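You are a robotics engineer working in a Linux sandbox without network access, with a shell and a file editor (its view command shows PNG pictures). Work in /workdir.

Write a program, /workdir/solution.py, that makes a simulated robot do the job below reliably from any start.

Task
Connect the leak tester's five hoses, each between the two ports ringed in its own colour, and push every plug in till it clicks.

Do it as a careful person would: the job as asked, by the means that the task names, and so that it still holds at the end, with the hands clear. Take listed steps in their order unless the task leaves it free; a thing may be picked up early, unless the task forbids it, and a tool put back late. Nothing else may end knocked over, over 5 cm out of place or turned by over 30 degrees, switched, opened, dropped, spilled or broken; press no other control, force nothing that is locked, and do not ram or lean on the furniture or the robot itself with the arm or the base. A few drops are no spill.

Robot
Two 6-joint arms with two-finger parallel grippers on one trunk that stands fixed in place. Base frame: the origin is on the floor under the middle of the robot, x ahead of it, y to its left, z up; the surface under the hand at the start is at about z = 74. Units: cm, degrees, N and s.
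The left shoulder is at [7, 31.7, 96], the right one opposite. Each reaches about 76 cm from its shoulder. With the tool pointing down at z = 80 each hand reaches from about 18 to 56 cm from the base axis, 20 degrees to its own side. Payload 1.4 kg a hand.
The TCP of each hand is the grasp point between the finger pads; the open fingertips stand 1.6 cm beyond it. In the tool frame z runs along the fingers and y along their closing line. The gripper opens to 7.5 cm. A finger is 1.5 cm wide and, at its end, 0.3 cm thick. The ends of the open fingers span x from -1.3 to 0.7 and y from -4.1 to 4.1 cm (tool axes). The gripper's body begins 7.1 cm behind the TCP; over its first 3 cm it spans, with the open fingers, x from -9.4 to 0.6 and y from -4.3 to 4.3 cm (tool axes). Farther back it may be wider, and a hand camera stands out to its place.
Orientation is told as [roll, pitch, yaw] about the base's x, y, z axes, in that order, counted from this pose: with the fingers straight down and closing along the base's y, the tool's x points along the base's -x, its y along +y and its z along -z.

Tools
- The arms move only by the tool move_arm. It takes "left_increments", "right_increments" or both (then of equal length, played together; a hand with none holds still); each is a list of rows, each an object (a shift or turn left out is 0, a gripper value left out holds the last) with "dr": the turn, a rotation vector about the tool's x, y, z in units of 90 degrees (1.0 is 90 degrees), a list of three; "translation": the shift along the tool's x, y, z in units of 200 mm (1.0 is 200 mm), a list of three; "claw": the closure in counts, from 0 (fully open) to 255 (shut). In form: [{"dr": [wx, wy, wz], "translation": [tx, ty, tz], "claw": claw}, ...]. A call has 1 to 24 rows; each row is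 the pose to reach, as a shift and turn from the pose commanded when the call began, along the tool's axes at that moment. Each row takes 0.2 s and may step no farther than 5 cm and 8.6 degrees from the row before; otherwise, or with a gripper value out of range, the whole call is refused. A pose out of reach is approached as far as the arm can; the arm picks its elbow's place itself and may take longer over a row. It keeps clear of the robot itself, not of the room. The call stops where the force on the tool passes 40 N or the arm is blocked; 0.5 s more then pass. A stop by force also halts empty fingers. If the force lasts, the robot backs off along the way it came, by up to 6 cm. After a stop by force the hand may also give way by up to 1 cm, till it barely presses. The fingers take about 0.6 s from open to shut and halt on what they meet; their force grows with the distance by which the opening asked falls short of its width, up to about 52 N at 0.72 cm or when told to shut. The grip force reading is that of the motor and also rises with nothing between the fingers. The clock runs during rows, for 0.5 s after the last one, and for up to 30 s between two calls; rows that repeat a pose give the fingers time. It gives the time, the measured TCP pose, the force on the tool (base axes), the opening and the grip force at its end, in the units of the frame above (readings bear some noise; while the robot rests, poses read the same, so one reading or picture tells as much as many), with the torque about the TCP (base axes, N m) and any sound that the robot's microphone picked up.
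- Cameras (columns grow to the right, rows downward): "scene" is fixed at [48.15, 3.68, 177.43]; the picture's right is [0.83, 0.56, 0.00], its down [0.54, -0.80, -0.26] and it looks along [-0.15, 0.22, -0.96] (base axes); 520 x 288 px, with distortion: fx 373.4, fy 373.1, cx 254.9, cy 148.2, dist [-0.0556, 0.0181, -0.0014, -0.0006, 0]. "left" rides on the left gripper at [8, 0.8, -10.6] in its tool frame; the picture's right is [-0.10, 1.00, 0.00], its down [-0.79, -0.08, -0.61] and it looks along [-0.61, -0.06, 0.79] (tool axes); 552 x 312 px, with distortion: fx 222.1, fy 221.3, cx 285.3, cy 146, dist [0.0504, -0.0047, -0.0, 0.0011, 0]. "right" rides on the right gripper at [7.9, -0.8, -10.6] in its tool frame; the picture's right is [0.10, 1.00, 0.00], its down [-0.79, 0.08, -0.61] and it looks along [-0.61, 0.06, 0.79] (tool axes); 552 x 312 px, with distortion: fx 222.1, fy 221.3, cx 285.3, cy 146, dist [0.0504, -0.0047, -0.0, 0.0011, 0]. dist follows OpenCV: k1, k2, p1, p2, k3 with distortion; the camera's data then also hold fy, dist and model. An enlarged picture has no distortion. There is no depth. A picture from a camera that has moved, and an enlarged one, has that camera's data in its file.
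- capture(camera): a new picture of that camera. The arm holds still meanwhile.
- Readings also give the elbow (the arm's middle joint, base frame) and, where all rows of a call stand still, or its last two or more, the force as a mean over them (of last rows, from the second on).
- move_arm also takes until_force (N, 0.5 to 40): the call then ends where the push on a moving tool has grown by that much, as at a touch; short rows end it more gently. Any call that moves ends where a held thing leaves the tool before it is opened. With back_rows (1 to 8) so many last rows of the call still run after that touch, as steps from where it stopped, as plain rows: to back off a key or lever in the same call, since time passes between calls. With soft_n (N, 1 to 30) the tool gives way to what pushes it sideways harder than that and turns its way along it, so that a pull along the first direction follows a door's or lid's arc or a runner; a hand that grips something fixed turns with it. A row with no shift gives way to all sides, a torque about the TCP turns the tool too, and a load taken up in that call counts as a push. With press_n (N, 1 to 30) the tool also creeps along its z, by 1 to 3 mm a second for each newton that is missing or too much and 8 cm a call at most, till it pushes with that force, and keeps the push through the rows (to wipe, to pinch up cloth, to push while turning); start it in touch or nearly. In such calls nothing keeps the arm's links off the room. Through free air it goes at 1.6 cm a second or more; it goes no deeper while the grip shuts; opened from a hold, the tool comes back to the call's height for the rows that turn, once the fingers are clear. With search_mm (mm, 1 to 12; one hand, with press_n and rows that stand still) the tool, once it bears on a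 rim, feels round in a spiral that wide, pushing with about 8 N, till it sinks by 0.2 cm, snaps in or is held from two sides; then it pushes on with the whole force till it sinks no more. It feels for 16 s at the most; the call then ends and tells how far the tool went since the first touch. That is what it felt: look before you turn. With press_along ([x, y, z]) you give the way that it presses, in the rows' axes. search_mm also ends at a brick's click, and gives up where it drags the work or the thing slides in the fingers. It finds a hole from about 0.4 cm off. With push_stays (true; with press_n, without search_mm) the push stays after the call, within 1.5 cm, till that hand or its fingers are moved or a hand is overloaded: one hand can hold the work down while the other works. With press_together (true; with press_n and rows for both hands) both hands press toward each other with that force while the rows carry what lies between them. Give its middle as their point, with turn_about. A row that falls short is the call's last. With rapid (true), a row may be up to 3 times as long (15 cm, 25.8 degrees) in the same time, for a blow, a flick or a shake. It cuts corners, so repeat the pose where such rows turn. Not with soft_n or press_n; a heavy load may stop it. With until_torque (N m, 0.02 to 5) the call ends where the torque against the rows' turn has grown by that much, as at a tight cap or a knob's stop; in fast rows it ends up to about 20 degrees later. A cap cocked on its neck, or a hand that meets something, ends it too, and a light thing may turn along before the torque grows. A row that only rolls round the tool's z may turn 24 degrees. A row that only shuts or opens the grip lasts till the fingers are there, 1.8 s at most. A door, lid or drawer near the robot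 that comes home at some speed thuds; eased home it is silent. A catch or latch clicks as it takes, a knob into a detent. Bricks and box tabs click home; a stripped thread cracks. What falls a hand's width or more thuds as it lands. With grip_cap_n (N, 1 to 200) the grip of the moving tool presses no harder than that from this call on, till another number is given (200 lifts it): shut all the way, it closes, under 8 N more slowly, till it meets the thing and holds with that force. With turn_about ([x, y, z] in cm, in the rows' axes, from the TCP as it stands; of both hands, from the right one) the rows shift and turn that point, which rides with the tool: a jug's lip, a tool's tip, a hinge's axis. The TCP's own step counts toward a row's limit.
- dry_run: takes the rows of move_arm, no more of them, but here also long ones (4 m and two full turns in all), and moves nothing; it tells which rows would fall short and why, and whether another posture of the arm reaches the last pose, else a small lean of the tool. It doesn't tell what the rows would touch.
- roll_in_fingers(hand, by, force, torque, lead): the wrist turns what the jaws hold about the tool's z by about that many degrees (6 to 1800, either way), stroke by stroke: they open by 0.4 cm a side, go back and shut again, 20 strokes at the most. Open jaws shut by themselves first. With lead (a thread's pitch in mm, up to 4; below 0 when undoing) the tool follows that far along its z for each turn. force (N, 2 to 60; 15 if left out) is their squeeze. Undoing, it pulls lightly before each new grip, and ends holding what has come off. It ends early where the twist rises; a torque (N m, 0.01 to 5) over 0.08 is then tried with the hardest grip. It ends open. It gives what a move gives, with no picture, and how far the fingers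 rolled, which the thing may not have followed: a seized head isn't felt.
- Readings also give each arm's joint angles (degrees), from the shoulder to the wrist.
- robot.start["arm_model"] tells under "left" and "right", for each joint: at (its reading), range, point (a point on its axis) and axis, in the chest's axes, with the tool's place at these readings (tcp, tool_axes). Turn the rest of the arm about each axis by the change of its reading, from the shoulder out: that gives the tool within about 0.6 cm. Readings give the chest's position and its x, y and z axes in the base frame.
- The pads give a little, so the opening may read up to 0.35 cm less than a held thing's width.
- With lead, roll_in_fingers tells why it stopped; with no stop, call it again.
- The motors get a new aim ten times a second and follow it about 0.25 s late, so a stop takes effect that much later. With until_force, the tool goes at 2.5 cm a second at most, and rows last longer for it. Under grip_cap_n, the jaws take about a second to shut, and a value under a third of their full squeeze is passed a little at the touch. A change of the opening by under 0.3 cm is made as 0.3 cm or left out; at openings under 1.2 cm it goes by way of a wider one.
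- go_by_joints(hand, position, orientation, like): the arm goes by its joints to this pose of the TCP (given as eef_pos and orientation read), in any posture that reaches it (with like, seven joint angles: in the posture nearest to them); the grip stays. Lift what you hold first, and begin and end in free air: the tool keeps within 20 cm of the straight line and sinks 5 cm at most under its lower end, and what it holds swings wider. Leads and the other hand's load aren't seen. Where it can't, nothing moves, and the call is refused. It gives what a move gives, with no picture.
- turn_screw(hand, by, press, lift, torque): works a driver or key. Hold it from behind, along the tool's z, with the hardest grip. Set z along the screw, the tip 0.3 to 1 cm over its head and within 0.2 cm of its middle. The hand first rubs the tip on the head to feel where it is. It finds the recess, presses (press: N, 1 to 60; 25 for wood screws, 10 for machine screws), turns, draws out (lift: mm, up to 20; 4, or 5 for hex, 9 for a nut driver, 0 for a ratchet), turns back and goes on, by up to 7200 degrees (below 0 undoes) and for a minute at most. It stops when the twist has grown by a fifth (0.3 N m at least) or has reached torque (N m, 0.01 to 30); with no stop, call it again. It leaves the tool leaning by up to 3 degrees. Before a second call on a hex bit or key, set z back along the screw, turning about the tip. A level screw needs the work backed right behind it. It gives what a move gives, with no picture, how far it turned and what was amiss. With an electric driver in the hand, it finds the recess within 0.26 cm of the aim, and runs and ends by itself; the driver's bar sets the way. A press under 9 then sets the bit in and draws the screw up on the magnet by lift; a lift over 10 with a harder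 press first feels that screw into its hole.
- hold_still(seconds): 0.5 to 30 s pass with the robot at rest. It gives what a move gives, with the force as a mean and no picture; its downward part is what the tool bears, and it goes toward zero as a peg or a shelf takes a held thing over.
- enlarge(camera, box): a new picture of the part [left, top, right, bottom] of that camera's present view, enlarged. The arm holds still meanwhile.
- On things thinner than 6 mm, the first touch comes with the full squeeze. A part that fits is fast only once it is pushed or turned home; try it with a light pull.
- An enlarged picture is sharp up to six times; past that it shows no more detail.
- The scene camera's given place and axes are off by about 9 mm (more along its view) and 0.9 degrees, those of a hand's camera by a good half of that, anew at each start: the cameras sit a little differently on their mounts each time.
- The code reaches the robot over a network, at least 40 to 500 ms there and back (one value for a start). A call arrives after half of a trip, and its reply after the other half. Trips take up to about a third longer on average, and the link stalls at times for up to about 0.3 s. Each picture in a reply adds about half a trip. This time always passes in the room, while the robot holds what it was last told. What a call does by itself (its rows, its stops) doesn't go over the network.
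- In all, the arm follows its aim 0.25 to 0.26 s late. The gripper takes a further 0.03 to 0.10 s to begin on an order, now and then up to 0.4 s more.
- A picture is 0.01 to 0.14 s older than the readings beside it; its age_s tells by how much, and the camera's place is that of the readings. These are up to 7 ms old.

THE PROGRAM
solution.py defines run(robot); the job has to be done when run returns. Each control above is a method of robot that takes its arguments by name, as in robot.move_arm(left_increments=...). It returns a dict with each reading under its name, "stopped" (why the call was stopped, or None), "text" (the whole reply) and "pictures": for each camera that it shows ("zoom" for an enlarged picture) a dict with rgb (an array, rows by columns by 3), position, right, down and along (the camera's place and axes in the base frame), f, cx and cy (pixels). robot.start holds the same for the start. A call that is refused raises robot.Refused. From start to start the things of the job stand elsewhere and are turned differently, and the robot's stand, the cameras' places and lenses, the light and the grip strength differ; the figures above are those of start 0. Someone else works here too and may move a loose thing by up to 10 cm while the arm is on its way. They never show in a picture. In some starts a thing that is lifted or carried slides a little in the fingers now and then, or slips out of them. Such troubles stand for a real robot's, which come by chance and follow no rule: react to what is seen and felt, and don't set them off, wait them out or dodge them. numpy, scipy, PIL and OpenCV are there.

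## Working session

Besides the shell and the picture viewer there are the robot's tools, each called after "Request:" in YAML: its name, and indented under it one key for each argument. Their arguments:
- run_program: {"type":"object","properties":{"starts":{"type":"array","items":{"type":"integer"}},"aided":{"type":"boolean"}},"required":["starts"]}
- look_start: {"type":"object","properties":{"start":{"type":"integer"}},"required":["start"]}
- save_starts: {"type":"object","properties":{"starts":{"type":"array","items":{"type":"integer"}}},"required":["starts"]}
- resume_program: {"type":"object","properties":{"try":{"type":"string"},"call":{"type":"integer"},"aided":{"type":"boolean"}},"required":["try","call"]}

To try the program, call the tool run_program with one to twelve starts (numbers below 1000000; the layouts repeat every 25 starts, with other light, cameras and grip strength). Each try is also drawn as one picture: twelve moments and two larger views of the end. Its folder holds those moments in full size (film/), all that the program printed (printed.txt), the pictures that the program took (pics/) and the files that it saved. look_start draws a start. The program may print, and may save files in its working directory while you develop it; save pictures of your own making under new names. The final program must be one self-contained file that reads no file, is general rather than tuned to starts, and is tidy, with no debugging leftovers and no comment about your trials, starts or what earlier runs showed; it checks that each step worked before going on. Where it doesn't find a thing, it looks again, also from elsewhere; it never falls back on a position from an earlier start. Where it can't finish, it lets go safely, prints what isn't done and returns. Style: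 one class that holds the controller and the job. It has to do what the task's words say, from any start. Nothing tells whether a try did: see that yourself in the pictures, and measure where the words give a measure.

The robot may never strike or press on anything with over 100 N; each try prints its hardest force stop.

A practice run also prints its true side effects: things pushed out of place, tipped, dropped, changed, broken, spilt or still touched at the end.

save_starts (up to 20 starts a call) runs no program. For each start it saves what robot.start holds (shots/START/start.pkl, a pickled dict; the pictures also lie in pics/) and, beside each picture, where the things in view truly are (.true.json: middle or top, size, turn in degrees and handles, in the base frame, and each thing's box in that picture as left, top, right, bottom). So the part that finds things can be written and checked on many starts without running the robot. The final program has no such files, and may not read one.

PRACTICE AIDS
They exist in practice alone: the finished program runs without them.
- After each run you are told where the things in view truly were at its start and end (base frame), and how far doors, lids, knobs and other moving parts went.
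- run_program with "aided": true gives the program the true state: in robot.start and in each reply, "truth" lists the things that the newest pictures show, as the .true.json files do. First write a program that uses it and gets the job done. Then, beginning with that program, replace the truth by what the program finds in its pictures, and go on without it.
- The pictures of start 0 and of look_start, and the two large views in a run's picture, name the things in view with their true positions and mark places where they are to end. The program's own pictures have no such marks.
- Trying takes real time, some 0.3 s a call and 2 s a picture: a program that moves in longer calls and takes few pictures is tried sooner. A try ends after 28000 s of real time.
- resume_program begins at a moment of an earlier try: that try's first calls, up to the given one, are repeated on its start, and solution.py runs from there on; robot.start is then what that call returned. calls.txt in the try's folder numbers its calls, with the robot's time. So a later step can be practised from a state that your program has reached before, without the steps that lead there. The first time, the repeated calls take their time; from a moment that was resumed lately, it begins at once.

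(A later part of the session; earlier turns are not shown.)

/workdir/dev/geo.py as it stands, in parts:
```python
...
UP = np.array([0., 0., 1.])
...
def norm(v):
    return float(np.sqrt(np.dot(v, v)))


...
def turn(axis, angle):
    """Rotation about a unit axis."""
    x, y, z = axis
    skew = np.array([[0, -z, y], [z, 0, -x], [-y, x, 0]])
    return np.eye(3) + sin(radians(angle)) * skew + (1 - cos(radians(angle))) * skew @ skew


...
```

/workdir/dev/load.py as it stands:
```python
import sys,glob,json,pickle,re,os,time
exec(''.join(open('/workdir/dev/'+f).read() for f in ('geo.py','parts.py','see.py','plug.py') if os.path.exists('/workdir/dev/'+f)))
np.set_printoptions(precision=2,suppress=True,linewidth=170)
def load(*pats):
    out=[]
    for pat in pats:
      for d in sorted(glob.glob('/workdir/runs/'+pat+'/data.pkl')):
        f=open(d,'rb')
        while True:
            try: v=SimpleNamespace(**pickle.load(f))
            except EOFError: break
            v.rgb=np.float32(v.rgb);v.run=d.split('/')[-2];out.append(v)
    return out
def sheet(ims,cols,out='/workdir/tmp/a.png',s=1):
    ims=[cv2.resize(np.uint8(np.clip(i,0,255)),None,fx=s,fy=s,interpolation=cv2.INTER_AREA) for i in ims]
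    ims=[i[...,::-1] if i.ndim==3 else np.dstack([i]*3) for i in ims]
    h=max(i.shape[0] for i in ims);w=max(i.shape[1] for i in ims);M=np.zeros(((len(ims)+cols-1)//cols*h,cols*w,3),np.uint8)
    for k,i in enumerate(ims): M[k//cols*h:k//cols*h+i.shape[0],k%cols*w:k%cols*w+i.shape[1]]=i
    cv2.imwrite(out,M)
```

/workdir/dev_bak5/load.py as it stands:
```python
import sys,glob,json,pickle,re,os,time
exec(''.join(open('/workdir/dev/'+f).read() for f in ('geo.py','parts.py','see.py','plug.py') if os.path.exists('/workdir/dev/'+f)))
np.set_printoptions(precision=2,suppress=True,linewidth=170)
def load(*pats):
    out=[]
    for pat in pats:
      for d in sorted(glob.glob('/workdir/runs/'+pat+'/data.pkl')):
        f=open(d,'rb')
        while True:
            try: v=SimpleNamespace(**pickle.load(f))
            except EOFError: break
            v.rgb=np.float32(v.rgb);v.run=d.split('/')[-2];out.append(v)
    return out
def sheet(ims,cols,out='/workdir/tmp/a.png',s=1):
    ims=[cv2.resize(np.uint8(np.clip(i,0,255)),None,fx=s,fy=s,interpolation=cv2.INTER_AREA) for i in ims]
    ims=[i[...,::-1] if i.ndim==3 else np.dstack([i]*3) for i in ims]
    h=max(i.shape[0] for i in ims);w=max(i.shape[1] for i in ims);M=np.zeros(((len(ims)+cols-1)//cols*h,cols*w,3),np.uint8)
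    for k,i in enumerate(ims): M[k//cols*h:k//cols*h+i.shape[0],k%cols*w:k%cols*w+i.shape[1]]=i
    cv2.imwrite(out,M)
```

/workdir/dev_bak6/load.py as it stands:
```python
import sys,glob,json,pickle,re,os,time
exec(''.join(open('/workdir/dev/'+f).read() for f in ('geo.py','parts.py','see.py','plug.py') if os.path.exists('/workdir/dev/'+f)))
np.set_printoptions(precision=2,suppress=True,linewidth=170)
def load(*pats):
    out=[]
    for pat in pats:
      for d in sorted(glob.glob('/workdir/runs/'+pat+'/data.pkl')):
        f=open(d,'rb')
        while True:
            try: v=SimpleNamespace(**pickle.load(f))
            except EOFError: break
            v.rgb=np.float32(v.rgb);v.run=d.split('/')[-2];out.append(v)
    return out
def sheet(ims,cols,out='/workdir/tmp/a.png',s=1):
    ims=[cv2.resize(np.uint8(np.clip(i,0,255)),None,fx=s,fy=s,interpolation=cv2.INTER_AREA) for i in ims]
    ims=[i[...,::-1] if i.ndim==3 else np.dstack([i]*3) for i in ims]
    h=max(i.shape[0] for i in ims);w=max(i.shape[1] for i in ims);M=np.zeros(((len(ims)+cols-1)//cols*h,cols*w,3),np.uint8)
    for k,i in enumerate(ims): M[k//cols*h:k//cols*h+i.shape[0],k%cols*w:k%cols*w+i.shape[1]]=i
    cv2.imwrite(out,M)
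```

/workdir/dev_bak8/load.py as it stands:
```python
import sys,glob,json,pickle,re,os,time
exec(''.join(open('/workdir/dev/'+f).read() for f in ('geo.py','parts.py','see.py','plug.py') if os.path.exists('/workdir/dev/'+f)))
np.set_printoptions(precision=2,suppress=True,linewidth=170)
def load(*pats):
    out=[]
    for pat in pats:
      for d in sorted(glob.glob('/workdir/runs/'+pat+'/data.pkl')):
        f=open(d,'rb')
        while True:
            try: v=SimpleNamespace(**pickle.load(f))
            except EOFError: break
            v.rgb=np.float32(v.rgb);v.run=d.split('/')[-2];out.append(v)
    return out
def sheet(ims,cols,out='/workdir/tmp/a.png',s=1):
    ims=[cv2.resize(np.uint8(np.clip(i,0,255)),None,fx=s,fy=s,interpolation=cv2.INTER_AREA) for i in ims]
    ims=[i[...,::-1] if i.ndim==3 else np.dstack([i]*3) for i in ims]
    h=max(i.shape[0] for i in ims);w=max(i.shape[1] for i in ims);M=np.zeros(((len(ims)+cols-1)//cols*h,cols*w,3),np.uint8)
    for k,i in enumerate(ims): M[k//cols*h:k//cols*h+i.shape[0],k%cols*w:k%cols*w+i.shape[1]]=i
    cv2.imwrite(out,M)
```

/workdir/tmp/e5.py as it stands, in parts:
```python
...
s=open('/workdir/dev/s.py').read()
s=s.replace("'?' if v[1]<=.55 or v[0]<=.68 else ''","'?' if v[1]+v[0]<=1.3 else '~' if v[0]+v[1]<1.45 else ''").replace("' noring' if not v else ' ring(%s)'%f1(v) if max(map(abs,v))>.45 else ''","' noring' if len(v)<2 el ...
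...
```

Request:
run_program:
  starts: [25,30,42,46,32,49,35,47,45,33,36,26]
  aided: true

```text
start 25: the program ran to its end; ended at 1446 s after 996 calls; force stops 0; side effects: none; picture: runs/034_start25/film.png
truly, at the start (base frame, cm): blue hose middle [53.2, 45.0, 74.5]; blue plug middle [54.7, 61.2, 74.7], turned -11.0 degrees; blue plug middle [53.2, 28.7, 74.7], turned -177.0 degrees; red hose middle [38.8, 46.3, 74.4]; red plug middle [35.3, 62.2, 74.7], turned 34.0 degrees; red plug middle [42.2, 30.4, 74.7], turned -169.0 degrees; white hose middle [54.0, 53.3, 74.4]; white plug middle [50.6, 69.3, 74.7], turned -170.0 degrees; white plug middle [58.1, 37.5, 74.7], turned 13.0 degrees; green hose middle [39.0, 8.9, 74.4]; green plug middle [45.1, 24.1, 74.7], turned -21.0 degrees; green plug middle [33.0, -6.2, 74.7], turned -18.0 degrees; yellow hose middle [60.9, 25.2, 74.4]; yellow plug middle [65.1, 41.0, 74.7], turned -15.0 degrees; yellow plug middle [56.7, 9.4, 74.7], turned 165.0 degrees; leak tester middle [26.7, 34.2, 76.9], turned -91.0 degrees
truly, at the end (base frame, cm): blue hose middle [23.1, 22.7, 85.6]; blue plug middle [22.4, 28.4, 79.7], turned -65.0 degrees; blue plug middle [30.1, 21.6, 80.7], turned 150.0 degrees; red hose middle [35.9, 37.3, 81.0]; red plug middle [29.4, 42.7, 80.7], turned 145.0 degrees; red plug middle [44.4, 42.6, 75.3], turned 140.0 degrees; white hose middle [26.7, 28.3, 88.3]; white plug middle [22.7, 21.4, 79.7], turned 113.0 degrees; white plug middle [29.6, 35.6, 80.7], turned 174.0 degrees; green hose middle [29.9, 42.5, 83.8]; green plug middle [29.2, 49.7, 80.8], turned -11.0 degrees; green plug middle [22.1, 35.4, 79.8], turned -75.0 degrees; yellow hose middle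 [27.3, 35.8, 88.0]; yellow plug middle [21.9, 42.4, 79.7], turned -146.0 degrees; yellow plug middle [29.9, 28.6, 80.7], turned -142.0 degrees; hand nut middle [30.8, -24.2, 90.9], turned -90.0 degrees
Setback: the arm stopped: stopped in row 3 (left hand): the held thing left the tool; the commanded pose is now the measured one
Setback: the arm stopped: stopped in row 3 (left hand): the held thing left the tool; the commanded pose is now the measured one
Setback: the arm stopped: stopped in row 12 (left hand): the held thing left the tool; the commanded pose is now the measured one
Setback: the arm stopped: stopped in row 7 (left hand): the held thing left the tool; the commanded pose is now the measured one
Setback: the arm stopped: stopped in row 7 (left hand): the held thing left the tool; the commanded pose is now the measured one
Setback: the arm stopped: stopped in row 11 (left hand): the held thing left the tool; the commanded pose is now the measured one
Setback: the arm stopped: stopped in row 5 (left hand): the held thing left the tool; the commanded pose is now the measured one
Setback: the red plug did not click
Not done: the red plug at the manifold

start 30: the program ran to its end; ended at 959 s after 678 calls; force stops 0; side effects: none; picture: runs/034_start30/film.png
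truly, at the start (base frame, cm): blue hose middle [45.0, 48.8, 74.4]; blue plug middle [45.0, 65.1, 74.7], turned 0.0 degrees; blue plug middle [45.0, 32.5, 74.7], turned 180.0 degrees; red hose middle [55.6, 43.1, 74.4]; red plug middle [54.6, 59.3, 74.7], turned -2.0 degrees; red plug middle [58.9, 27.2, 74.7], turned -172.0 degrees; white hose middle [54.0, 39.8, 74.7]; white plug middle [58.6, 55.5, 74.7], turned -19.0 degrees; white plug middle [49.3, 24.2, 74.7], turned 165.0 degrees; green hose middle [45.5, 7.0, 74.4]; green plug middle [45.3, 23.3, 74.7], turned 1.0 degrees; green plug middle [45.7, -9.3, 74.7], turned 177.0 degrees; yellow hose middle [57.3, 17.3, 74.4]; yellow plug middle [61.8, 33.0, 74.7], turned 166.0 degrees; yellow plug middle [52.9, 1.6, 74.7], turned -16.0 degrees; leak tester middle [28.2, 36.2, 76.8], turned -85.0 degrees
truly, at the end (base frame, cm): blue hose middle [23.2, 28.1, 85.6]; blue plug middle [30.4, 24.7, 80.7], turned -99.0 degrees; blue plug middle [22.9, 31.6, 79.7], turned 0.0 degrees; red hose middle [29.6, 50.6, 86.9]; red plug middle [22.7, 52.6, 79.7], turned -90.0 degrees; red plug middle [30.3, 45.6, 80.7], turned -169.0 degrees; white hose middle [28.6, 32.1, 86.3]; white plug middle [22.9, 24.6, 79.7], turned -157.0 degrees; white plug middle [30.3, 38.7, 80.7], turned 142.0 degrees; green hose middle [28.5, 45.7, 86.2]; green plug middle [22.8, 38.6, 79.7], turned -66.0 degrees; green plug middle [30.2, 52.7, 80.7], turned 55.0 degrees; yellow hose middle [28.0, 38.7, 87.8]; yellow plug middle [30.4, 31.6, 80.7], turned 12.0 degrees; yellow plug middle [22.8, 45.6, 79.7], turned 43.0 degrees; hand nut middle [30.8, -29.2, 90.9], turned -90.0 degrees
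Setback: the green plug was missed
All ten plugs have clicked home.

start 42: the program ran to its end; ended at 925 s after 700 calls; force stops 0; side effects: none; picture: runs/034_start42/film.png
truly, at the start (base frame, cm): blue hose middle [45.0, 58.8, 74.4]; blue plug middle [45.0, 75.1, 74.7], turned 0.0 degrees; blue plug middle [45.0, 42.5, 74.7], turned 180.0 degrees; red hose middle [58.2, 45.9, 75.1]; red plug middle [50.5, 60.2, 74.7], turned -155.0 degrees; red plug middle [67.5, 32.6, 74.8], turned 5.0 degrees; white hose middle [57.3, 49.5, 74.4]; white plug middle [61.1, 65.3, 74.7], turned -10.0 degrees; white plug middle [51.6, 34.3, 74.7], turned 156.0 degrees; green hose middle [56.3, 25.8, 74.4]; green plug middle [60.9, 41.5, 74.7], turned 164.0 degrees; green plug middle [52.3, 10.0, 74.7], turned -15.0 degrees; yellow hose middle [50.0, 17.9, 74.4]; yellow plug middle [49.8, 34.2, 74.7], turned 1.0 degrees; yellow plug middle [50.1, 1.6, 74.7], turned -180.0 degrees; hand nut middle [30.8, -19.2, 90.9], turned -90.0 degrees
truly, at the end (base frame, cm): blue hose middle [23.3, 27.0, 86.0]; blue plug middle [22.0, 33.2, 79.7], turned -90.0 degrees; blue plug middle [29.7, 26.5, 80.7], turned -165.0 degrees; red hose middle [21.3, 50.4, 84.6]; red plug middle [28.9, 47.5, 80.7], turned 127.0 degrees; red plug middle [21.2, 54.3, 79.7], turned -66.0 degrees; white hose middle [26.8, 33.2, 88.1]; white plug middle [22.2, 26.3, 79.7], turned 139.0 degrees; white plug middle [29.2, 40.5, 80.7], turned -177.0 degrees; green hose middle [22.7, 48.0, 85.0]; green plug middle [28.7, 54.5, 80.7], turned 12.0 degrees; green plug middle [21.7, 40.2, 79.7], turned -74.0 degrees; yellow hose middle [26.5, 40.2, 87.5]; yellow plug middle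 [21.4, 47.2, 79.7], turned -111.0 degrees; yellow plug middle [29.5, 33.5, 80.7], turned -166.0 degrees; leak tester middle [30.8, 38.8, 76.8], turned -88.0 degrees
Setback: something keeps the hand off the yellow plug
Setback: something keeps the hand off the yellow plug
Setback: something keeps the hand off the yellow plug
Setback: something keeps the hand off the yellow plug
All ten plugs have clicked home.

start 46: the program ran to its end; ended at 918 s after 673 calls; force stops 0; side effects: none; picture: runs/034_start46/film.png
truly, at the start (base frame, cm): blue hose middle [50.4, 52.1, 74.4]; blue plug middle [41.7, 65.9, 74.7], turned -146.0 degrees; blue plug middle [59.7, 38.7, 74.7], turned 38.0 degrees; red hose middle [48.7, 52.7, 74.5]; red plug middle [48.9, 69.0, 74.7], turned -179.0 degrees; red plug middle [48.7, 36.4, 74.7], turned 0.0 degrees; white hose middle [52.1, 53.9, 74.6]; white plug middle [51.7, 70.2, 74.7], turned 1.0 degrees; white plug middle [51.8, 37.6, 74.7], turned -174.0 degrees; green hose middle [50.6, 12.5, 74.4]; green plug middle [46.1, 28.1, 74.7], turned -164.0 degrees; green plug middle [55.3, -3.2, 74.7], turned 16.0 degrees; yellow hose middle [54.8, 15.0, 74.5]; yellow plug middle [60.3, 30.4, 74.7], turned -20.0 degrees; yellow plug middle [48.2, 0.1, 74.7], turned 156.0 degrees; worn segment middle [24.8, -12.2, 75.4], turned -55.0 degrees
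truly, at the end (base frame, cm): blue hose middle [26.2, 27.9, 88.9]; blue plug middle [21.9, 31.1, 79.7], turned -90.0 degrees; blue plug middle [29.3, 24.1, 80.7], turned -167.0 degrees; red hose middle [25.1, 45.1, 86.6]; red plug middle [21.9, 52.1, 79.9], turned -105.0 degrees; red plug middle [26.5, 41.7, 77.5], turned -127.0 degrees; white hose middle [23.3, 31.8, 84.5]; white plug middle [21.9, 24.1, 79.7], turned 134.0 degrees; white plug middle [29.4, 38.1, 80.7], turned -126.0 degrees; green hose middle [27.9, 45.4, 86.0]; green plug middle [29.3, 52.1, 80.7], turned -13.0 degrees; green plug middle [21.9, 38.1, 79.7], turned -33.0 degrees; yellow hose middle [26.7, 38.6, 88.0]; yellow plug middle [21.8, 45.1, 79.8], turned 149.0 degrees; yellow plug middle [29.4, 31.1, 80.7], turned -86.0 degrees; hand nut middle [30.8, -24.2, 90.9], turned -90.0 degrees
All ten plugs have clicked home.

start 32: the program ran to its end; ended at 1183 s after 812 calls; force stops 0; side effects: none; picture: runs/034_start32/film.png
truly, at the start (base frame, cm): blue hose middle [58.9, 42.7, 74.4]; blue plug middle [58.8, 59.0, 74.7], turned 1.0 degrees; blue plug middle [58.9, 26.4, 74.7], turned 179.0 degrees; red hose middle [52.3, 51.0, 74.4]; red plug middle [51.3, 67.3, 74.7], turned 4.0 degrees; red plug middle [53.1, 34.7, 74.7], turned -177.0 degrees; white hose middle [64.5, 43.9, 74.4]; white plug middle [63.0, 60.1, 74.7], turned 6.0 degrees; white plug middle [65.9, 27.6, 74.7], turned -179.0 degrees; green hose middle [50.3, 7.0, 74.4]; green plug middle [49.4, 23.3, 74.7], turned 3.0 degrees; green plug middle [51.1, -9.3, 74.7], turned 179.0 degrees; yellow hose middle [56.4, 10.1, 74.4]; yellow plug middle [53.5, 26.2, 74.7], turned 10.0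 degrees; yellow plug middle [59.2, -5.9, 74.7], turned -170.0 degrees; leak tester middle [34.4, 35.2, 76.8], turned -87.0 degrees
truly, at the end (base frame, cm): blue hose middle [26.5, 23.9, 86.1]; blue plug middle [25.6, 29.5, 79.7], turned 25.0 degrees; blue plug middle [33.4, 22.9, 80.7], turned 15.0 degrees; red hose middle [25.5, 46.3, 85.4]; red plug middle [24.7, 50.6, 79.7], turned -87.0 degrees; red plug middle [32.5, 43.9, 80.7], turned -165.0 degrees; white hose middle [30.2, 30.8, 87.9]; white plug middle [32.8, 36.9, 80.7], turned 82.0 degrees; white plug middle [25.9, 22.6, 79.7], turned -175.0 degrees; green hose middle [27.0, 44.6, 87.5]; green plug middle [32.2, 50.9, 80.7], turned -10.0 degrees; green plug middle [25.3, 36.5, 79.7], turned -129.0 degrees; yellow hose middle [30.6, 36.0, 87.8]; yellow plug middle [33.1, 29.9, 80.8], turned 0.0 degrees; yellow plug middle [25.0, 43.5, 79.8], turned 75.0 degrees; hand nut middle [35.8, -29.2, 90.9], turned -90.0 degrees
Setback: the plug has left the fingers
Setback: the arm stopped: stopped in row 3 (left hand): the held thing left the tool; the commanded pose is now the measured one
Setback: the arm stopped: stopped in row 8 (left hand): the held thing left the tool; the commanded pose is now the measured one
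Setback: the arm stopped: stopped in row 7 (left hand): the held thing left the tool; the commanded pose is now the measured one
Setback: the white plug is out of reach
Setback: the arm stopped: stopped in row 8 (left hand): the held thing left the tool; the commanded pose is now the measured one
Setback: the white plug was lost from sight
All ten plugs have clicked home.

start 49: the program ran to its end; ended at 923 s after 582 calls; force stops 0; side effects: none; picture: runs/034_start49/film.png
truly, at the start (base frame, cm): blue hose middle [42.2, 53.6, 74.5]; blue plug middle [41.6, 69.9, 74.7], turned 2.0 degrees; blue plug middle [43.2, 37.4, 74.7], turned -172.0 degrees; red hose middle [40.7, 57.7, 74.6]; red plug middle [34.3, 72.7, 74.7], turned 19.0 degrees; red plug middle [48.6, 43.5, 74.7], turned -145.0 degrees; white hose middle [55.0, 52.6, 74.4]; white plug middle [58.2, 68.6, 74.7], turned -10.0 degrees; white plug middle [51.9, 36.6, 74.7], turned -8.0 degrees; green hose middle [40.4, 10.4, 74.4]; green plug middle [44.0, 26.3, 74.7], turned -12.0 degrees; green plug middle [36.9, -5.5, 74.7], turned 163.0 degrees; yellow hose middle [57.6, 17.8, 74.4]; yellow plug middle [57.7, 34.1, 74.7], turned 0.0 degrees; yellow plug middle [57.4, 1.5, 74.7], turned 179.0 degrees; worn segment middle [24.8, -12.2, 75.4], turned -55.0 degrees
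truly, at the end (base frame, cm): blue hose middle [22.4, 24.0, 85.6]; blue plug middle [21.3, 30.0, 79.7], turned 45.0 degrees; red hose middle [25.8, 48.2, 88.7]; red plug middle [20.7, 51.0, 79.7], turned -91.0 degrees; red plug middle [28.4, 44.2, 80.7], turned 170.0 degrees; white hose middle [26.8, 30.7, 86.5]; white plug middle [21.6, 23.0, 79.7], turned 134.0 degrees; white plug middle [28.6, 37.2, 80.7], turned -168.0 degrees; green hose middle [22.5, 44.9, 85.4]; green plug middle [28.2, 51.2, 80.7], turned -12.0 degrees; green plug middle [21.1, 37.0, 79.7], turned -51.0 degrees; yellow hose middle [26.5, 37.2, 87.9]; yellow plug middle [28.8, 30.2, 80.7], turned 36.0 degrees; yellow plug middle [20.9, 43.9, 79.7], turned 66.0 degrees; hand nut middle [30.8, -24.2, 90.9], turned -90.0 degrees; end collar middle [30.8, -24.2, 88.9], turned -90.0 degrees
All ten plugs have clicked home.

start 35: the program ran to its end; ended at 1410 s after 781 calls; force stops 1, the hardest at 40 N; side effects: none; picture: runs/034_start35/film.png
truly, at the start (base frame, cm): blue hose middle [44.1, 55.1, 74.4]; blue plug middle [45.1, 71.3, 74.7], turned -3.0 degrees; blue plug middle [43.0, 38.8, 74.7], turned 176.0 degrees; red hose middle [48.5, 52.7, 74.4]; red plug middle [48.4, 69.0, 74.7], turned 0.0 degrees; red plug middle [48.3, 36.4, 74.7], turned 178.0 degrees; white hose middle [57.4, 47.8, 74.4]; white plug middle [53.1, 63.6, 74.7], turned 16.0 degrees; white plug middle [61.7, 32.1, 74.7], turned -169.0 degrees; green hose middle [53.8, 18.2, 74.4]; green plug middle [54.8, 34.5, 74.7], turned 179.0 degrees; green plug middle [52.8, 2.0, 74.7], turned -1.0 degrees; yellow hose middle [55.9, 18.0, 74.6]; yellow plug middle [48.7, 32.4,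 74.7], turned 35.0 degrees; yellow plug middle [58.5, 2.2, 74.7], turned -177.0 degrees; worn segment middle [24.8, -12.2, 75.4], turned -55.0 degrees
truly, at the end (base frame, cm): blue hose middle [26.1, 28.8, 88.5]; blue plug middle [23.5, 32.8, 79.7], turned -110.0 degrees; blue plug middle [31.1, 25.9, 80.7], turned 126.0 degrees; red hose middle [40.0, 43.8, 82.7]; red plug middle [30.6, 46.9, 80.7], turned -78.0 degrees; red plug middle [45.6, 35.0, 74.9], turned -17.0 degrees; white hose middle [24.5, 33.4, 84.8]; white plug middle [30.8, 40.0, 80.7], turned -12.0 degrees; white plug middle [23.7, 25.7, 79.7], turned -20.0 degrees; green hose middle [25.2, 47.6, 84.9]; green plug middle [30.4, 54.0, 80.7], turned -1.0 degrees; green plug middle [23.3, 39.8, 79.7], turned -45.0 degrees; yellow hose middle [28.2, 39.9, 88.0]; yellow plug middle [23.1, 46.7, 79.7], turned -134.0 degrees; yellow plug middle [31.0, 32.9, 80.7], turned 170.0 degrees; hand nut middle [30.8, -24.2, 90.9], turned -90.0 degrees
Setback: the red plug does not stand up in the fingers
Setback: the arm stopped: stopped in row 4 (left hand): the force on the tool passed its limit at 40 N (the readings are from after the stop); the commanded pose is now the measured one
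Setback: the red plug was missed
Not done: the red plug at the manifold

start 47: the program ran to its end; ended at 1185 s after 679 calls; force stops 0; side effects: none; picture: runs/034_start47/film.png
truly, at the start (base frame, cm): blue hose middle [40.5, 54.7, 74.4]; blue plug middle [37.7, 70.8, 74.7], turned 10.0 degrees; blue plug middle [43.1, 38.7, 74.7], turned -171.0 degrees; red hose middle [50.6, 44.0, 74.4]; red plug middle [47.3, 60.0, 74.7], turned 12.0 degrees; red plug middle [53.9, 28.1, 74.7], turned -169.0 degrees; white hose middle [57.0, 51.8, 74.4]; white plug middle [56.1, 68.1, 74.7], turned 4.0 degrees; white plug middle [57.9, 35.5, 74.7], turned 179.0 degrees; green hose middle [40.9, 8.4, 74.4]; green plug middle [44.5, 24.3, 74.7], turned -12.0 degrees; green plug middle [37.3, -7.5, 74.7], turned 163.0 degrees; yellow hose middle [46.5, 19.7, 74.4]; yellow plug middle [49.8, 35.6, 74.7], turned -11.0 degrees; yellow plug middle [43.2, 3.7, 74.7], turned 168.0 degrees; worn segment middle [24.8, -12.2, 75.4], turned -55.0 degrees
truly, at the end (base frame, cm): blue hose middle [25.4, 23.6, 88.6]; blue plug middle [23.3, 26.8, 79.7], turned 110.0 degrees; red hose middle [28.7, 45.3, 88.6]; red plug middle [23.2, 47.9, 79.7], turned -124.0 degrees; red plug middle [30.7, 40.9, 80.7], turned -167.0 degrees; white hose middle [25.2, 27.8, 85.3]; white plug middle [23.3, 19.9, 79.7], turned 157.0 degrees; white plug middle [30.8, 33.9, 80.7], turned 167.0 degrees; green hose middle [24.6, 41.3, 84.9]; green plug middle [23.3, 33.8, 79.7], turned 156.0 degrees; green plug middle [30.7, 47.9, 80.7], turned -128.0 degrees; yellow hose middle [28.4, 34.1, 86.5]; yellow plug middle [30.8, 26.8, 80.7], turned 149.0 degrees; yellow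 plug middle [23.2, 40.9, 79.7], turned -101.0 degrees; end collar middle [30.8, -24.2, 88.9], turned -90.0 degrees; segment middle [30.8, -24.2, 86.7], turned -90.0 degrees
Setback: the blue plug has moved
All ten plugs have clicked home.

start 45: the program ran to its end; ended at 1488 s after 856 calls; force stops 1, the hardest at 40 N; side effects: none; picture: runs/034_start45/film.png
truly, at the start (base frame, cm): blue hose middle [55.0, -8.6, 74.4]; blue plug middle [55.4, 7.7, 74.7], turned -1.0 degrees; blue plug middle [54.6, -24.9, 74.7], turned 178.0 degrees; red hose middle [62.8, -6.6, 74.4]; red plug middle [63.6, 9.7, 74.7], turned -3.0 degrees; red plug middle [61.9, -22.8, 74.7], turned 177.0 degrees; white hose middle [75.8, -16.7, 74.4]; white plug middle [74.0, -0.5, 74.7], turned 7.0 degrees; white plug middle [77.7, -32.9, 74.7], turned -178.0 degrees; green hose middle [57.3, -51.9, 74.4]; green plug middle [58.7, -35.7, 74.7], turned -4.0 degrees; green plug middle [55.8, -68.1, 74.7], turned 171.0 degrees; yellow hose middle [62.5, -50.7, 74.4]; yellow plug middle [64.4, -34.5, 74.7], turned -7.0 degrees; yellow plug middle [60.5, -66.9, 74.7], turned 173.0 degrees; plunger middle [50.8, 37.3, 80.7], turned -50.0 degrees
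truly, at the end (base frame, cm): blue hose middle [34.8, -36.6, 88.4]; blue plug middle [30.7, -33.3, 79.7], turned -67.0 degrees; blue plug middle [38.1, -40.4, 80.7], turned -167.0 degrees; red hose middle [32.3, -16.7, 85.6]; red plug middle [30.8, -12.3, 79.7], turned -136.0 degrees; red plug middle [38.2, -19.4, 80.7], turned -168.0 degrees; white hose middle [76.4, -16.6, 74.5]; white plug middle [75.5, -0.4, 74.7], turned -177.0 degrees; white plug middle [78.8, -32.7, 74.7], turned 8.0 degrees; green hose middle [46.5, -14.8, 84.0]; green plug middle [52.3, -11.8, 75.1], turned 146.0 degrees; green plug middle [38.3, -12.4, 80.7], turned -103.0 degrees; yellow hose middle [33.2, -27.4, 84.6]; yellow plug middle [38.2, -33.4, 80.7], turned -37.0 degrees; yellow plug middle [30.7, -19.4, 79.7], turned 45.0 degrees; plunger middle [50.8, 47.3, 80.7], turned -90.0 degrees
Setback: the green plug did not click
Setback: the green plug is out of reach
Setback: the yellow plug was missed
Setback: the arm stopped: stopped in row 5 (right hand): the held thing left the tool; the commanded pose is now the measured one
Setback: the arm stopped: stopped in row 10 (right hand): the held thing left the tool; the commanded pose is now the measured one
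Setback: the arm stopped: stopped in row 4 (right hand): the held thing left the tool; the commanded pose is now the measured one
Setback: the white plug was missed
Setback: the white plug was missed
Setback: the arm stopped: stopped in row 4 (right hand): the force on the tool passed its limit at 40 N (the readings are from after the stop); the commanded pose is now the measured one
Not done: the white plug at the block, the green plug at the manifold, the white plug at the manifold

start 33: the program ran to its end; ended at 1171 s after 602 calls; force stops 1, the hardest at 40 N; side effects: none; picture: runs/034_start33/film.png
truly, at the start (base frame, cm): blue hose middle [60.0, -6.2, 74.4]; blue plug middle [60.0, 10.1, 74.7], turned 0.0 degrees; blue plug middle [60.0, -22.5, 74.7], turned 180.0 degrees; red hose middle [63.4, -7.4, 74.4]; red plug middle [63.4, 8.9, 74.7], turned 0.0 degrees; red plug middle [63.4, -23.7, 74.7], turned 180.0 degrees; white hose middle [72.3, -24.1, 74.8]; white plug middle [77.4, -8.8, 74.7], turned -12.0 degrees; white plug middle [64.3, -38.2, 74.7], turned 146.0 degrees; green hose middle [54.4, -46.8, 74.4]; green plug middle [57.4, -30.8, 74.7], turned -11.0 degrees; green plug middle [51.2, -62.8, 74.7], turned 169.0 degrees; yellow hose middle [73.5, -37.5, 74.4]; yellow plug middle [72.6, -21.3, 74.7], turned 7.0 degrees; yellow plug middle [72.3, -53.7, 74.7], turned 171.0 degrees; leak tester middle [42.6, -28.1, 76.9], turned -90.0 degrees
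truly, at the end (base frame, cm): blue hose middle [33.9, -38.9, 84.6]; blue plug middle [33.5, -33.3, 79.7], turned -91.0 degrees; blue plug middle [41.0, -40.3, 80.7], turned -165.0 degrees; red hose middle [34.9, -18.1, 87.2]; red plug middle [41.2, -19.4, 80.7], turned -168.0 degrees; white hose middle [38.3, -33.5, 88.0]; white plug middle [33.5, -40.3, 79.7], turned -132.0 degrees; white plug middle [41.1, -26.4, 80.8], turned 3.0 degrees; green hose middle [39.2, -19.0, 86.2]; green plug middle [41.2, -12.3, 80.7], turned 10.0 degrees; green plug middle [33.6, -26.3, 79.7], turned -68.0 degrees; yellow hose middle [38.4, -26.1, 88.0]; yellow plug middle [41.0, -33.3, 80.7], turned -49.0 degrees; yellow plug middle [33.6, -19.3, 79.7], turned 66.0 degrees; plunger middle [50.8, 42.3, 80.7], turned -70.0 degrees; plunger middle [50.8, 37.3, 80.7], turned -50.0 degrees
Setback: the green plug has moved
Setback: the red plug was missed
Setback: the arm stopped: stopped in row 4 (right hand): the force on the tool passed its limit at 40 N (the readings are from after the stop); the commanded pose is now the measured one
All ten plugs have clicked home.

start 36: the program ran to its end; ended at 1143 s after 737 calls; force stops 0; side effects: none; picture: runs/034_start36/film.png
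truly, at the start (base frame, cm): blue hose middle [60.0, -6.2, 74.4]; blue plug middle [60.0, 10.1, 74.7], turned 0.0 degrees; blue plug middle [60.0, -22.5, 74.7], turned 180.0 degrees; red hose middle [63.4, -5.3, 74.4]; red plug middle [63.1, 11.0, 74.7], turned 2.0 degrees; red plug middle [63.7, -21.6, 74.7], turned -179.0 degrees; white hose middle [71.8, -9.6, 74.4]; white plug middle [71.9, 6.7, 74.7], turned 0.0 degrees; white plug middle [71.8, -25.9, 74.7], turned 176.0 degrees; green hose middle [56.3, -45.3, 74.4]; green plug middle [60.8, -29.7, 74.7], turned -15.0 degrees; green plug middle [51.8, -61.0, 74.7], turned 164.0 degrees; yellow hose middle [60.7, -53.3, 74.4]; yellow plug middle [65.3, -37.6, 74.7], turned -16.0 degrees; yellow plug middle [56.0, -68.9, 74.7], turned 163.0 degrees; leak tester middle [43.4, -28.6, 76.9], turned -83.0 degrees
truly, at the end (base frame, cm): blue hose middle [39.5, -38.2, 88.7]; blue plug middle [35.2, -34.8, 79.7], turned -128.0 degrees; blue plug middle [43.5, -40.9, 80.7], turned -161.0 degrees; red hose middle [37.6, -16.3, 88.8]; red plug middle [32.5, -14.0, 79.7], turned -107.0 degrees; red plug middle [40.8, -20.0, 80.7], turned -163.0 degrees; white hose middle [79.5, -9.6, 74.4]; white plug middle [81.5, -25.8, 74.7], turned 8.0 degrees; green hose middle [35.6, -20.0, 85.1]; green plug middle [40.0, -13.0, 80.7], turned 16.0 degrees; green plug middle [34.3, -27.9, 79.7], turned -40.0 degrees; yellow hose middle [39.7, -27.2, 87.7]; yellow plug middle [42.6, -33.9, 80.7], turned -4.0 degrees; yellow plug middle [33.5, -21.0, 79.7], turned 52.0 degrees; plunger middle [50.8, 47.3, 80.7], turned -90.0 degrees; plunger middle [50.8, 42.3, 80.7], turned -70.0 degrees
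Setback: the yellow plug was missed
Setback: the yellow plug was missed
Setback: the red plug was missed
Setback: the white plug was missed
Setback: the white plug was missed
Setback: the white plug was missed
Setback: the white plug is out of reach
Setback: the white plug is out of reach
Setback: the white plug is out of reach
Setback: the white plug is out of reach
Not done: the white plug at the block, the white plug at the manifold

start 26: the program ran to its end; ended at 780 s after 556 calls; force stops 0; side effects: none; picture: runs/034_start26/film.png
truly, at the start (base frame, cm): blue hose middle [52.9, 56.0, 74.4]; blue plug middle [52.9, 72.3, 74.7], turned 1.0 degrees; blue plug middle [52.9, 39.7, 74.7], turned 179.0 degrees; red hose middle [50.3, 45.6, 74.4]; red plug middle [47.6, 61.7, 74.7], turned 9.0 degrees; red plug middle [52.9, 29.5, 74.7], turned -170.0 degrees; white hose middle [62.8, 55.8, 74.4]; white plug middle [61.7, 72.1, 74.7], turned 4.0 degrees; white plug middle [63.8, 39.6, 74.7], turned 180.0 degrees; green hose middle [52.6, 6.8, 74.4]; green plug middle [57.5, 22.3, 74.7], turned -17.0 degrees; green plug middle [47.8, -8.8, 74.7], turned 159.0 degrees; yellow hose middle [68.2, 21.5, 74.4]; yellow plug middle [72.0, 37.4, 74.7], turned -14.0 degrees; yellow plug middle [64.3, 5.7, 74.7], turned 166.0 degrees; leak tester middle [36.1, 31.9, 76.8], turned -94.0 degrees
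truly, at the end (base frame, cm): blue hose middle [26.6, 21.9, 84.6]; blue plug middle [26.8, 27.3, 79.7], turned -151.0 degrees; blue plug middle [33.8, 19.8, 80.7], turned -172.0 degrees; red hose middle [33.6, 45.1, 88.6]; red plug middle [28.3, 48.3, 79.8], turned -114.0 degrees; red plug middle [35.2, 40.8, 80.7], turned 168.0 degrees; white hose middle [31.7, 27.1, 86.4]; white plug middle [26.3, 20.3, 79.7], turned 87.0 degrees; white plug middle [34.7, 33.8, 80.7], turned -150.0 degrees; green hose middle [33.4, 41.4, 86.8]; green plug middle [35.7, 47.8, 80.7], turned 7.0 degrees; green plug middle [27.3, 34.3, 79.7], turned -72.0 degrees; yellow hose middle [31.6, 33.7, 88.1]; yellow plug middle [27.7, 41.3, 79.7], turned 106.0 degrees; yellow plug middle [34.2, 26.8, 80.7], turned -82.0 degrees; hand nut middle [40.8, -24.2, 90.9], turned -90.0 degrees
Setback: the arm stopped: stopped in row 6 (left hand): the held thing left the tool; the commanded pose is now the measured one
All ten plugs have clicked home.
```

```bash
cd /workdir; cat > dev/S.sh <<'E'
python3 /workdir/dev/s.py "$@" | sed 's/ !\([0-9]*\):short/ s/g; s/TROUBLE//; s/arm stopped: stopped in row [0-9]* (\(left\|right\) hand): //g; s/ ![0-9]*:\(the held thing left the tool\|[^!T]*left the tool\)/ DROP/g'
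E
sh dev/S.sh '034_start46'; sh dev/S.sh '034_start25' | cut -c1-420
```

```text
#### 034_start46 band 25.1 {'red': 0.0, 'yellow': 0.0, 'green': 0.0, 'blue': 0.0, 'white': -3.0} follow(1.9,-1.1,5.1) follow(0.6,0.1,-1.4)
61(0) G[25,-11 h106 d0] φ82 C C φ23~ φ23 OK21
105(1) G[30,15 h5 d46] c5 F F0.5 F φ14 approach 30 -5 3 1.4 φ15 OK21
162(2) R[27,-2 h-90 d0] φ66 C C φ22 φ23 OK21
205(3) R[30,9 h-20 d51] c5 F0.6 F F φ11 φ10 OK21
247(4) W[31,-1 h-85 d0] φ65 C C φ19 φ-15? OK21
292(5) W[28,1 h-27 d73] hov1.1(0.1,0.1) c6 F0.7 F F φ9 approach 30 0 3 1.2 φ8~ x OK21
349(6) B[39,0 h-52 d0] hov1.5(-0.6,0.3) φ65 C C φ21 φ21 x OK21
406(7) B[27,-21 h-67 d33] F F0.4 F0.4 F φ8 approach 30 0 3 1.2 φ8 OK27
461(8) Y[28,-25 h-136 d0] c4 φ79 C0.4 C C φ33 φ35 s s s s x s s s x s s x s s x s s x s s x s s x φ38 C C φ15 φ-6? !601:the tool changed by as much as was asked OK21 hooked [0.4, -0.5, -0.6]
606(9) Y[31,-1 h14 d34] F F φ9 approach 30 -10 0 0.5 φ9 !648:the tool changed by as much as was asked OK21 hooked [0.1, 0.6, -0.5] !651:the tool changed by as much as was asked hooked [0.9, 0.8, -0.5] !654:the tool changed by as much as was asked hooked [0.7, 0.1, -0.5] !657:the tool changed by as much as was asked hooked [-0.4, -0.3, 0.3] !660:the tool changed by as much as was asked hooked [-0.9, -0.1, 0.1] !662:heard: pop
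664(10) seats [] END 10 918.4
#### 034_start25 band 26.5 {'red': 12.0, 'yellow': 0.0, 'green': 5.0, 'blue': 0.0, 'white': -2.6} R[25,-5 h-78 d0] laid out [31.2 14.2 -0.2] band 26.5 {'red': 3.2, 'yellow': 0.0, 'green': 5.0, 'blue': 0.0, 'white': -3.0} G[28,-12 h67 d0] laid out [31.03 14.02 -1.43] band 26.5 {'red': 3.3, 'yellow': 0.0, 'green': 0.0, 'blue': 0.0, 'white': -3.0} R[37,6 h-98 d-9] laid out [31.28 2.22 -1.17] band 26.5 {'yellow': 0.0, 'g
119(0) G[28,13 h86 d0] φ60 C C φ16~ φ16 OK21
155(1) G[30,10 h-12 d54] c5 F F φ17? approach 30 0 3 1.2 φ19? approach 30 0 3 1.2 φ5? approach 30 15 3 1.2 φ20? F F φ23 approach 30 -30 0 0.8 φ26? x OK27
244(2) B[32,-8 h-100 d0] !259:heard: thud φ60 C C φ20 φ20 OK21
281(3) B[28,-13 h-3 d55] c5 F F φ6~ φ5? x g0.3 OK27
327(4) W[36,1 h-85 d0] c4 φ72~ C C φ22? φ23~ φ23~ φ22~ F F φ52? C C φ18~ φ18~ x OK21
396(5) W[32,-0 h0 d29] F F φ13? approach 30 0 3 1.0 φ37? OK27
437(6) R[24,-11 h162 d0] c3 φ74~ C C0.6 C0.5 C0.5 DROP T460:he
465(6) R[23,8 h-176 d0] c4 φ77~ C C φ33 φ35 s s s x g0.5 back(-0.7,-0.5,-0.4) s s x reset refused it found no way there; nothing moved s x back(-0.8,-0.6,-0.4) s s x back(-1.0,-0.7,-0.5) s s x back(-1.2,-0.8,-0.4) s s x back(-1.2,-0.7,-0.4) s x back(-1.3,-0.7,-0.5) s s x φ44 C DROP T561:he
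566(6) R[23,10 h-128 d0] c5 rg-0.5 φ65 C DROP T592:h
597(6) R[25,10 h171 d-1] c5 φ75 C DROP T620:he
625(6) Y[34,-27 h-121 d0] c8 φ77 C C φ15 φ15 OK21
667(7) Y[32,-5 h5 d34] F F φ6 φ6~ x g0.3 OK21
709(8) R[25,10 h173 d0] c4 φ77~ C C0.5 C0.5 C φ48 DROP T741:he
746(8) R[25,9 h170 d0] c4 φ78 C DROP T770:h
775(8) R[24,9 h177 d0] c4 φ78~ C C0.6 C0.5 C φ46 C DROP T815:he
820(8) R[41,-11 h13 d15] laid out [29.12 13.86 -0.9 ]
849(8) R[29,14 h127 d8] φ61 C C0.4 C φ38 C C φ35 φ40 C C φ33 φ38 C C φ31 φ34 s x reset refused it found no way there; nothing moved s OK21 reset refused it found no way there; nothing moved !912:the tool changed by as much as was asked hooked [1.1, 0.3, -0.1]
916(9) R[28,8 h56 d-9] c4 F F-0.8 φ-20? φ-19? φ-13? φ50? F1.2 F1.0 F1.0 F0.8 F0.5 F F φ-4? φ-18? F F φ-5? φ-19? φ-18? F-0.7 F φ-4? φ-19? T989:red did not click END 9 1446.0
```

```bash
cd /workdir; for s in 35 45 36; do sh dev/S.sh "034_start$s" | cut -c1-520; done
```

```text
#### 034_start35 band 26.4 {'red': 0.0, 'yellow': 0.0, 'green': 0.0, 'blue': 12.0, 'white': -0.7} B[25,-1 h-95 d0] laid out [31.03 14.12 -1.35] band 26.4 {'red': 0.0, 'yellow': 0.0, 'green': 0.0, 'blue': 0.0, 'white': -3.0} follow(2.7,1.4,-6.3) follow(2.1,-1.2,5.4)
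86(0) R[25,-4 h-92 d0] φ64 C C-0.8 φ-9 F F φ58 C C-0.8 φ-10 F F φ47~ T143:red does not stand up in fingers laid out [28.49 2.22 -1.47]
151(0) G[31,-6 h88 d0] φ64 C C φ14 φ14 x OK21
205(1) G[30,15 h6 d43] c6 F F φ7 φ7 x x x x OK21
272(2) W[28,19 h122 d0] hov1.5(-0.6,-0.1) c3 φ70~ C C φ16 φ16 OK21
318(3) W[31,-0 h-8 d41] c3 F F φ9 φ9 OK21
363(4) B[38,-10 h-27 d0] laid out [28.82 7.67 -1.33]
394(4) B[24,-5 h154 d-6] c5 φ71 C C φ15 φ16 OK21
439(5) B[30,-10 h55 d31] F F φ5 φ5 OK21
481(6) Y[33,-33 h-71 d-3] laid out [28.76 7.57 -1.31]
515(6) Y[31,8 h80 d-2] φ66 C C φ18 φ18 x OK21
568(7) Y[31,-9 h15 d46] c4 F F0.4 F φ11 φ12 x OK21
617(8) R[38,-30 h-68 d0] c13 !634:rce on the tool passed its limit at 40 N T634:fo
639(8) R[38,-30 h-68 d0] c13 at(0.2,-0.5,0.1) T661:red was missed
666(8) R[46,-4 h0 d0] c4 laid out [28.73 7.61 -1.39]
702(8) R[42,-21 h-54 d0] c4 laid out [26.14 13.86 -1.09]
729(8) R[26,14 h107 d1] φ61 C C φ20 φ20 x OK21 END 9 1409.8
#### 034_start45
36(0) B[24,2 h-91 d0] c3 φ82 C C φ15 φ15 OK21
82(1) B[28,-11 h-59 d64] hov1.2(-0.6,0.1) c8 F F φ10 φ10 OK21
127(2) G[25,-9 h98 d0] φ63 C C φ22 φ22 OK21
177(3) G[29,14 h-3 d44] c6 F0.6 F F φ-21? φ11? φ-21? φ13? F0.6 F0.5 F F-1.0 φ-15? φ-12? F0.5 F F φ-17? φ-15? φ-14? F F φ-19? φ-18? T260:green did not click
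268(3) G[22,12 h107 d28] T271:green is out of reach
276(3) anew green (1, 4) unplug 8 [0.02 0.08 0.25] {'snap'} !285:heard: pop unplug 14 [1.68 1.01 3.47] {'pop', 'snap'} laid out [ 26.16 -20.36 -1. ]
292(2) R[31,4 h-85 d0] c6 φ78 C C-1.1 φ-2 φ-2 OK21
339(3) R[28,7 h-26 d56] c7 F0.9 F F φ6 φ6 OK21
395(4) Y[35,-8 h89 d-10] c8 T409:yellow was missed
414(4) Y[35,-8 h84 d0] c7 φ78 C C φ20 φ20 OK21
463(5) Y[31,-12 h-2 d35] c5 F F φ1 φ2 OK21
504(6) G[30,-26 h148 d-1] rg-0.5 φ73 C DROP T546:h
551(6) G[31,31 h-169 d0] c6 rg-0.5 φ72 C DROP T590:
595(6) G[34,20 h-71 d0] c4 rg-0.6 φ69 C C C φ43 C DROP T655:h
660(6) W[47,-6 h-84 d0] c9 T683:white was missed
688(6) W[44,27 h94 d1] c11 T712:white was missed
717(6) G[28,14 h-147 d1] rg-0.6 φ72 C C φ35 φ34 OK21
782(7) G[15,31 h148 d-2] c4 F F φ11 φ12 x !846:heard: snap X27(-0.4,-0.1,-1.1) T846:f !849:the tool changed by as much as was asked hooked [-1.1, -0.5, 0.8] !851:heard: pop END 7 1487.9
#### 034_start36
32(0) G[27,-4 h71 d0] φ78 C C φ36 φ37 OK21
77(1) G[32,14 h-17 d23] hov1.5(-0.8,-0.0) c5 F0.5 F F φ12 φ13 OK21
121(2) B[27,3 h-91 d0] c6 φ77 C C φ27 φ28 ring(0.8,0.2,-0.1) OK21
170(3) B[32,-10 h10 d30] c6 F F φ8 φ7 x OK21
218(4) Y[27,-13 h82 d-1] hov1.5(0.6,-0.1) c4 at(-0.2,-1.2,-0.4) T235:yellow was missed
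240(4) Y[28,-13 h79 d0] hov1.5(0.9,-0.5) c4 back(-1.8,0.5,-1.7) at(-0.5,-2.3,0.1) T260:yellow was missed
265(4) Y[28,-13 h78 d0] c4 φ70 C0.4 C C0.7 C φ28 φ28 ring(0.7,0.2,-0.2) x x x x x x x φ-6? x OK21
376(5) Y[31,-13 h-12 d37] c6 F F φ7 φ6 OK21
420(6) R[32,4 h-88 d0] hov1.5(-0.6,-0.3) c3 rg-0.7 φ66 C C φ22 φ22 OK21
485(7) R[30,9 h-19 d41] hov1.4(0.6,0.1) c6 T499:red was missed
504(7) R[33,10 h-1 d15] hov1.5(-0.9,0.1) F F φ8 φ7 x g-0.3 OK21
553(8) W[46,-2 h-94 d-2] hov1.5(-0.6,-0.5) c12 T573:white was missed
578(8) W[47,-2 h-90 d0] c12 at(0.1,-1.1,-0.2) T601:white was missed
606(8) W[47,-2 h-87 d0] hov1.4(-0.5,-0.6) c12 at(0.0,-0.7,-0.2) T630:white was missed
635(8) W[48,30 h94 d-1] T656:white is out of reach
661(8) W[48,-2 h-71 d10] T682:white is out of reach
687(8) W[48,30 h94 d-2] T706:white is out of reach
711(8) W[48,-2 h-103 d-15] T732:white is out of reach END 8 1142.9
```

```bash
cd /workdir; cat > dev/tr.py <<'E'
exec(open('/workdir/dev/load.py').read())
# tr.py run colour [a-b]: changes of the true plug places, in the tester's frame
a,b=[int(x) for x in sys.argv[3].split('-')] if len(sys.argv)>3 else (0,1e9)
last=[]
for v in load(sys.argv[1]):
    if not a<=v.n<=b or v.tag=='held': continue
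    o,yaw=v.tester
    for t in v.truth:
        if t['name']==sys.argv[2]+' plug':
            c=np.array(t['centre'])
            if all(norm(c-l)>.8 for l in last[-3:]):
                last.append(c); print(v.n,v.tag,'base',c,'local',((c-o)@turn(UP,yaw)).round(1),'yaw',t['yaw'],'tilt',t['tilt'])
E
python3 dev/tr.py 034_start36 white; echo; python3 dev/tr.py 034_start45 white; echo; python3 dev/tr.py 034_start25 red | head -20; echo;  python3 dev/tr.py 034_start35 red | head -20; ls runs/034_start46/film runs/034_start46/pics | head -30
```

```text
31 tester base [71.9  6.7 74.7] local [42.8 30.7 -3.9] yaw 0.0 tilt 90
31 tester base [ 71.8 -25.9  74.7] local [39.7 -1.7 -3.9] yaw 176.0 tilt 90
81 close base [73.2  5.5 74.7] local [43.9 29.4 -3.9] yaw -159.0 tilt 90
378 close base [77.8  6.6 74.7] local [48.6 30.1 -3.9] yaw -174.0 tilt 90
378 close base [ 79.6 -25.9  74.7] local [47.5 -2.4 -3.9] yaw 0.0 tilt 90
608 tester base [ 80.9 -25.9  74.7] local [48.8 -2.6 -3.9] yaw 6.0 tilt 90

35 tester base [74.  -0.5 74.7] local [45.1 26.1 -3.9] yaw 7.0 tilt 90
35 tester base [ 77.7 -32.9  74.7] local [49.  -6.3 -3.9] yaw -178.0 tilt 90
690 tester base [ 78.6 -32.8  74.7] local [49.9 -6.2 -3.9] yaw 8.0 tilt 90
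719 tester base [75.5 -0.4 74.7] local [46.6 26.2 -3.9] yaw -177.0 tilt 90

27 tester base [35.3 62.2 74.7] local [16.7 26.4 -4. ] yaw 34.0 tilt 91
27 tester base [42.2 30.4 74.7] local [24.5 -5.2 -4. ] yaw -169.0 tilt 90
49 survey base [36.5 56.3 75.1] local [18.1 20.6 -3.6] yaw -157.0 tilt 108
49 survey base [54.5 41.1 75.1] local [36.5  5.9 -3.6] yaw -15.0 tilt 108
84 survey base [61.6 27.4 74.8] local [44.  -7.6 -3.9] yaw -15.0 tilt 83
84 survey base [40.9 38.3 74.7] local [23.   2.7 -4. ] yaw 79.0 tilt 90
105 tester base [43.1 39.7 74.7] local [25.2  4.2 -4. ] yaw 71.0 tilt 90
119 tester base [44.9 40.8 74.7] local [24.8  4.  -4. ] yaw 62.0 tilt 88
121 tester base [61.6 27.4 74.8] local [39.1 -8.9 -3.9] yaw -15.0 tilt 83
157 close base [44.9 45.5 74.7] local [22.9  9.6 -4. ] yaw 74.0 tilt 90
283 close base [53.4 -1.8 74.9] local [ 30.2 -37.9  -3.8] yaw -122.0 tilt 78
283 close base [45.8 25.  74.7] local [ 23.3 -10.9  -4. ] yaw 75.0 tilt 90
467 tester base [64.3 27.5 74.8] local [41.8 -8.9 -3.9] yaw -51.0 tilt 81
467 tester base [45.  43.9 74.7] local [22.9  8.  -4. ] yaw 95.0 tilt 90
568 tester base [68.8 41.9 74.9] local [46.7  5.4 -3.8] yaw -24.0 tilt 75
568 tester base [44.3 45.1 74.7] local [22.3  9.2 -4. ] yaw 142.0 tilt 90
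599 tester base [63.1 26.3 74.9] local [ 40.6 -10.1  -3.8] yaw -61.0 tilt 76
599 tester base [46.5 46.  74.7] local [24.5 10.1 -4. ] yaw 82.0 tilt 90
627 tester base [61.8 24.4 74.9] local [ 39.2 -11.9  -3.8] yaw -76.0 tilt 74
748 tester base [63.1 25.1 74.9] local [ 40.6 -11.3  -3.8] yaw -66.0 tilt 75

29 tester base [48.4 69.  74.7] local [31.  29.  -3.9] yaw 0.0 tilt 90
29 tester base [48.3 36.4 74.7] local [29.9 -3.6 -3.9] yaw 178.0 tilt 90
153 tester base [65.9 34.3 74.7] local [42.8 -5.6 -3.9] yaw 150.0 tilt 90
153 tester base [49.9 42.2 74.7] local [26.9  2.5 -3.9] yaw 144.0 tilt 88
207 close base [59.7 12.7 74.8] local [ 36.3 -27.1  -3.8] yaw 57.0 tilt 87
207 close base [48.7 38.2 75.1] local [25.6 -1.5 -3.5] yaw 130.0 tilt 85
517 tester base [61.9 10.5 74.7] local [ 38.5 -29.3  -3.9] yaw 22.0 tilt 90
517 tester base [69.1 36.7 74.7] local [46.  -3.2 -3.9] yaw 91.0 tilt 90
669 tester base [63.7 11.  74.7] local [ 40.3 -28.9  -3.9] yaw 30.0 tilt 90
704 tester base [65.7 20.  74.7] local [ 42.4 -19.9  -3.9] yaw 36.0 tilt 90
704 tester base [51.6 47.7 74.7] local [28.7  8.  -3.9] yaw 161.0 tilt 90
731 tester base [48.8 54.7 74.8] local [25.9 15.  -3.8] yaw -162.0 tilt 87
731 tester base [46.7 24.4 74.7] local [ 23.5 -15.2  -3.9] yaw -56.0 tilt 90
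runs/034_start46/film:
00_0s.png
01_40s.png
02_73s.png
03_112s.png
04_162s.png
05_225s.png
06_288s.png
07_400s.png
08_553s.png
09_687s.png
10_802s.png
11_918s.png

runs/034_start46/pics:
000_left.json
000_left.png
000_right.json
000_right.png
000_scene.json
000_scene.png
008_zoom.json
008_zoom.png
010_zoom.json
010_zoom.png
013_zoom.json
013_zoom.png
015_zoom.json
015_zoom.png
017_zoom.json
```

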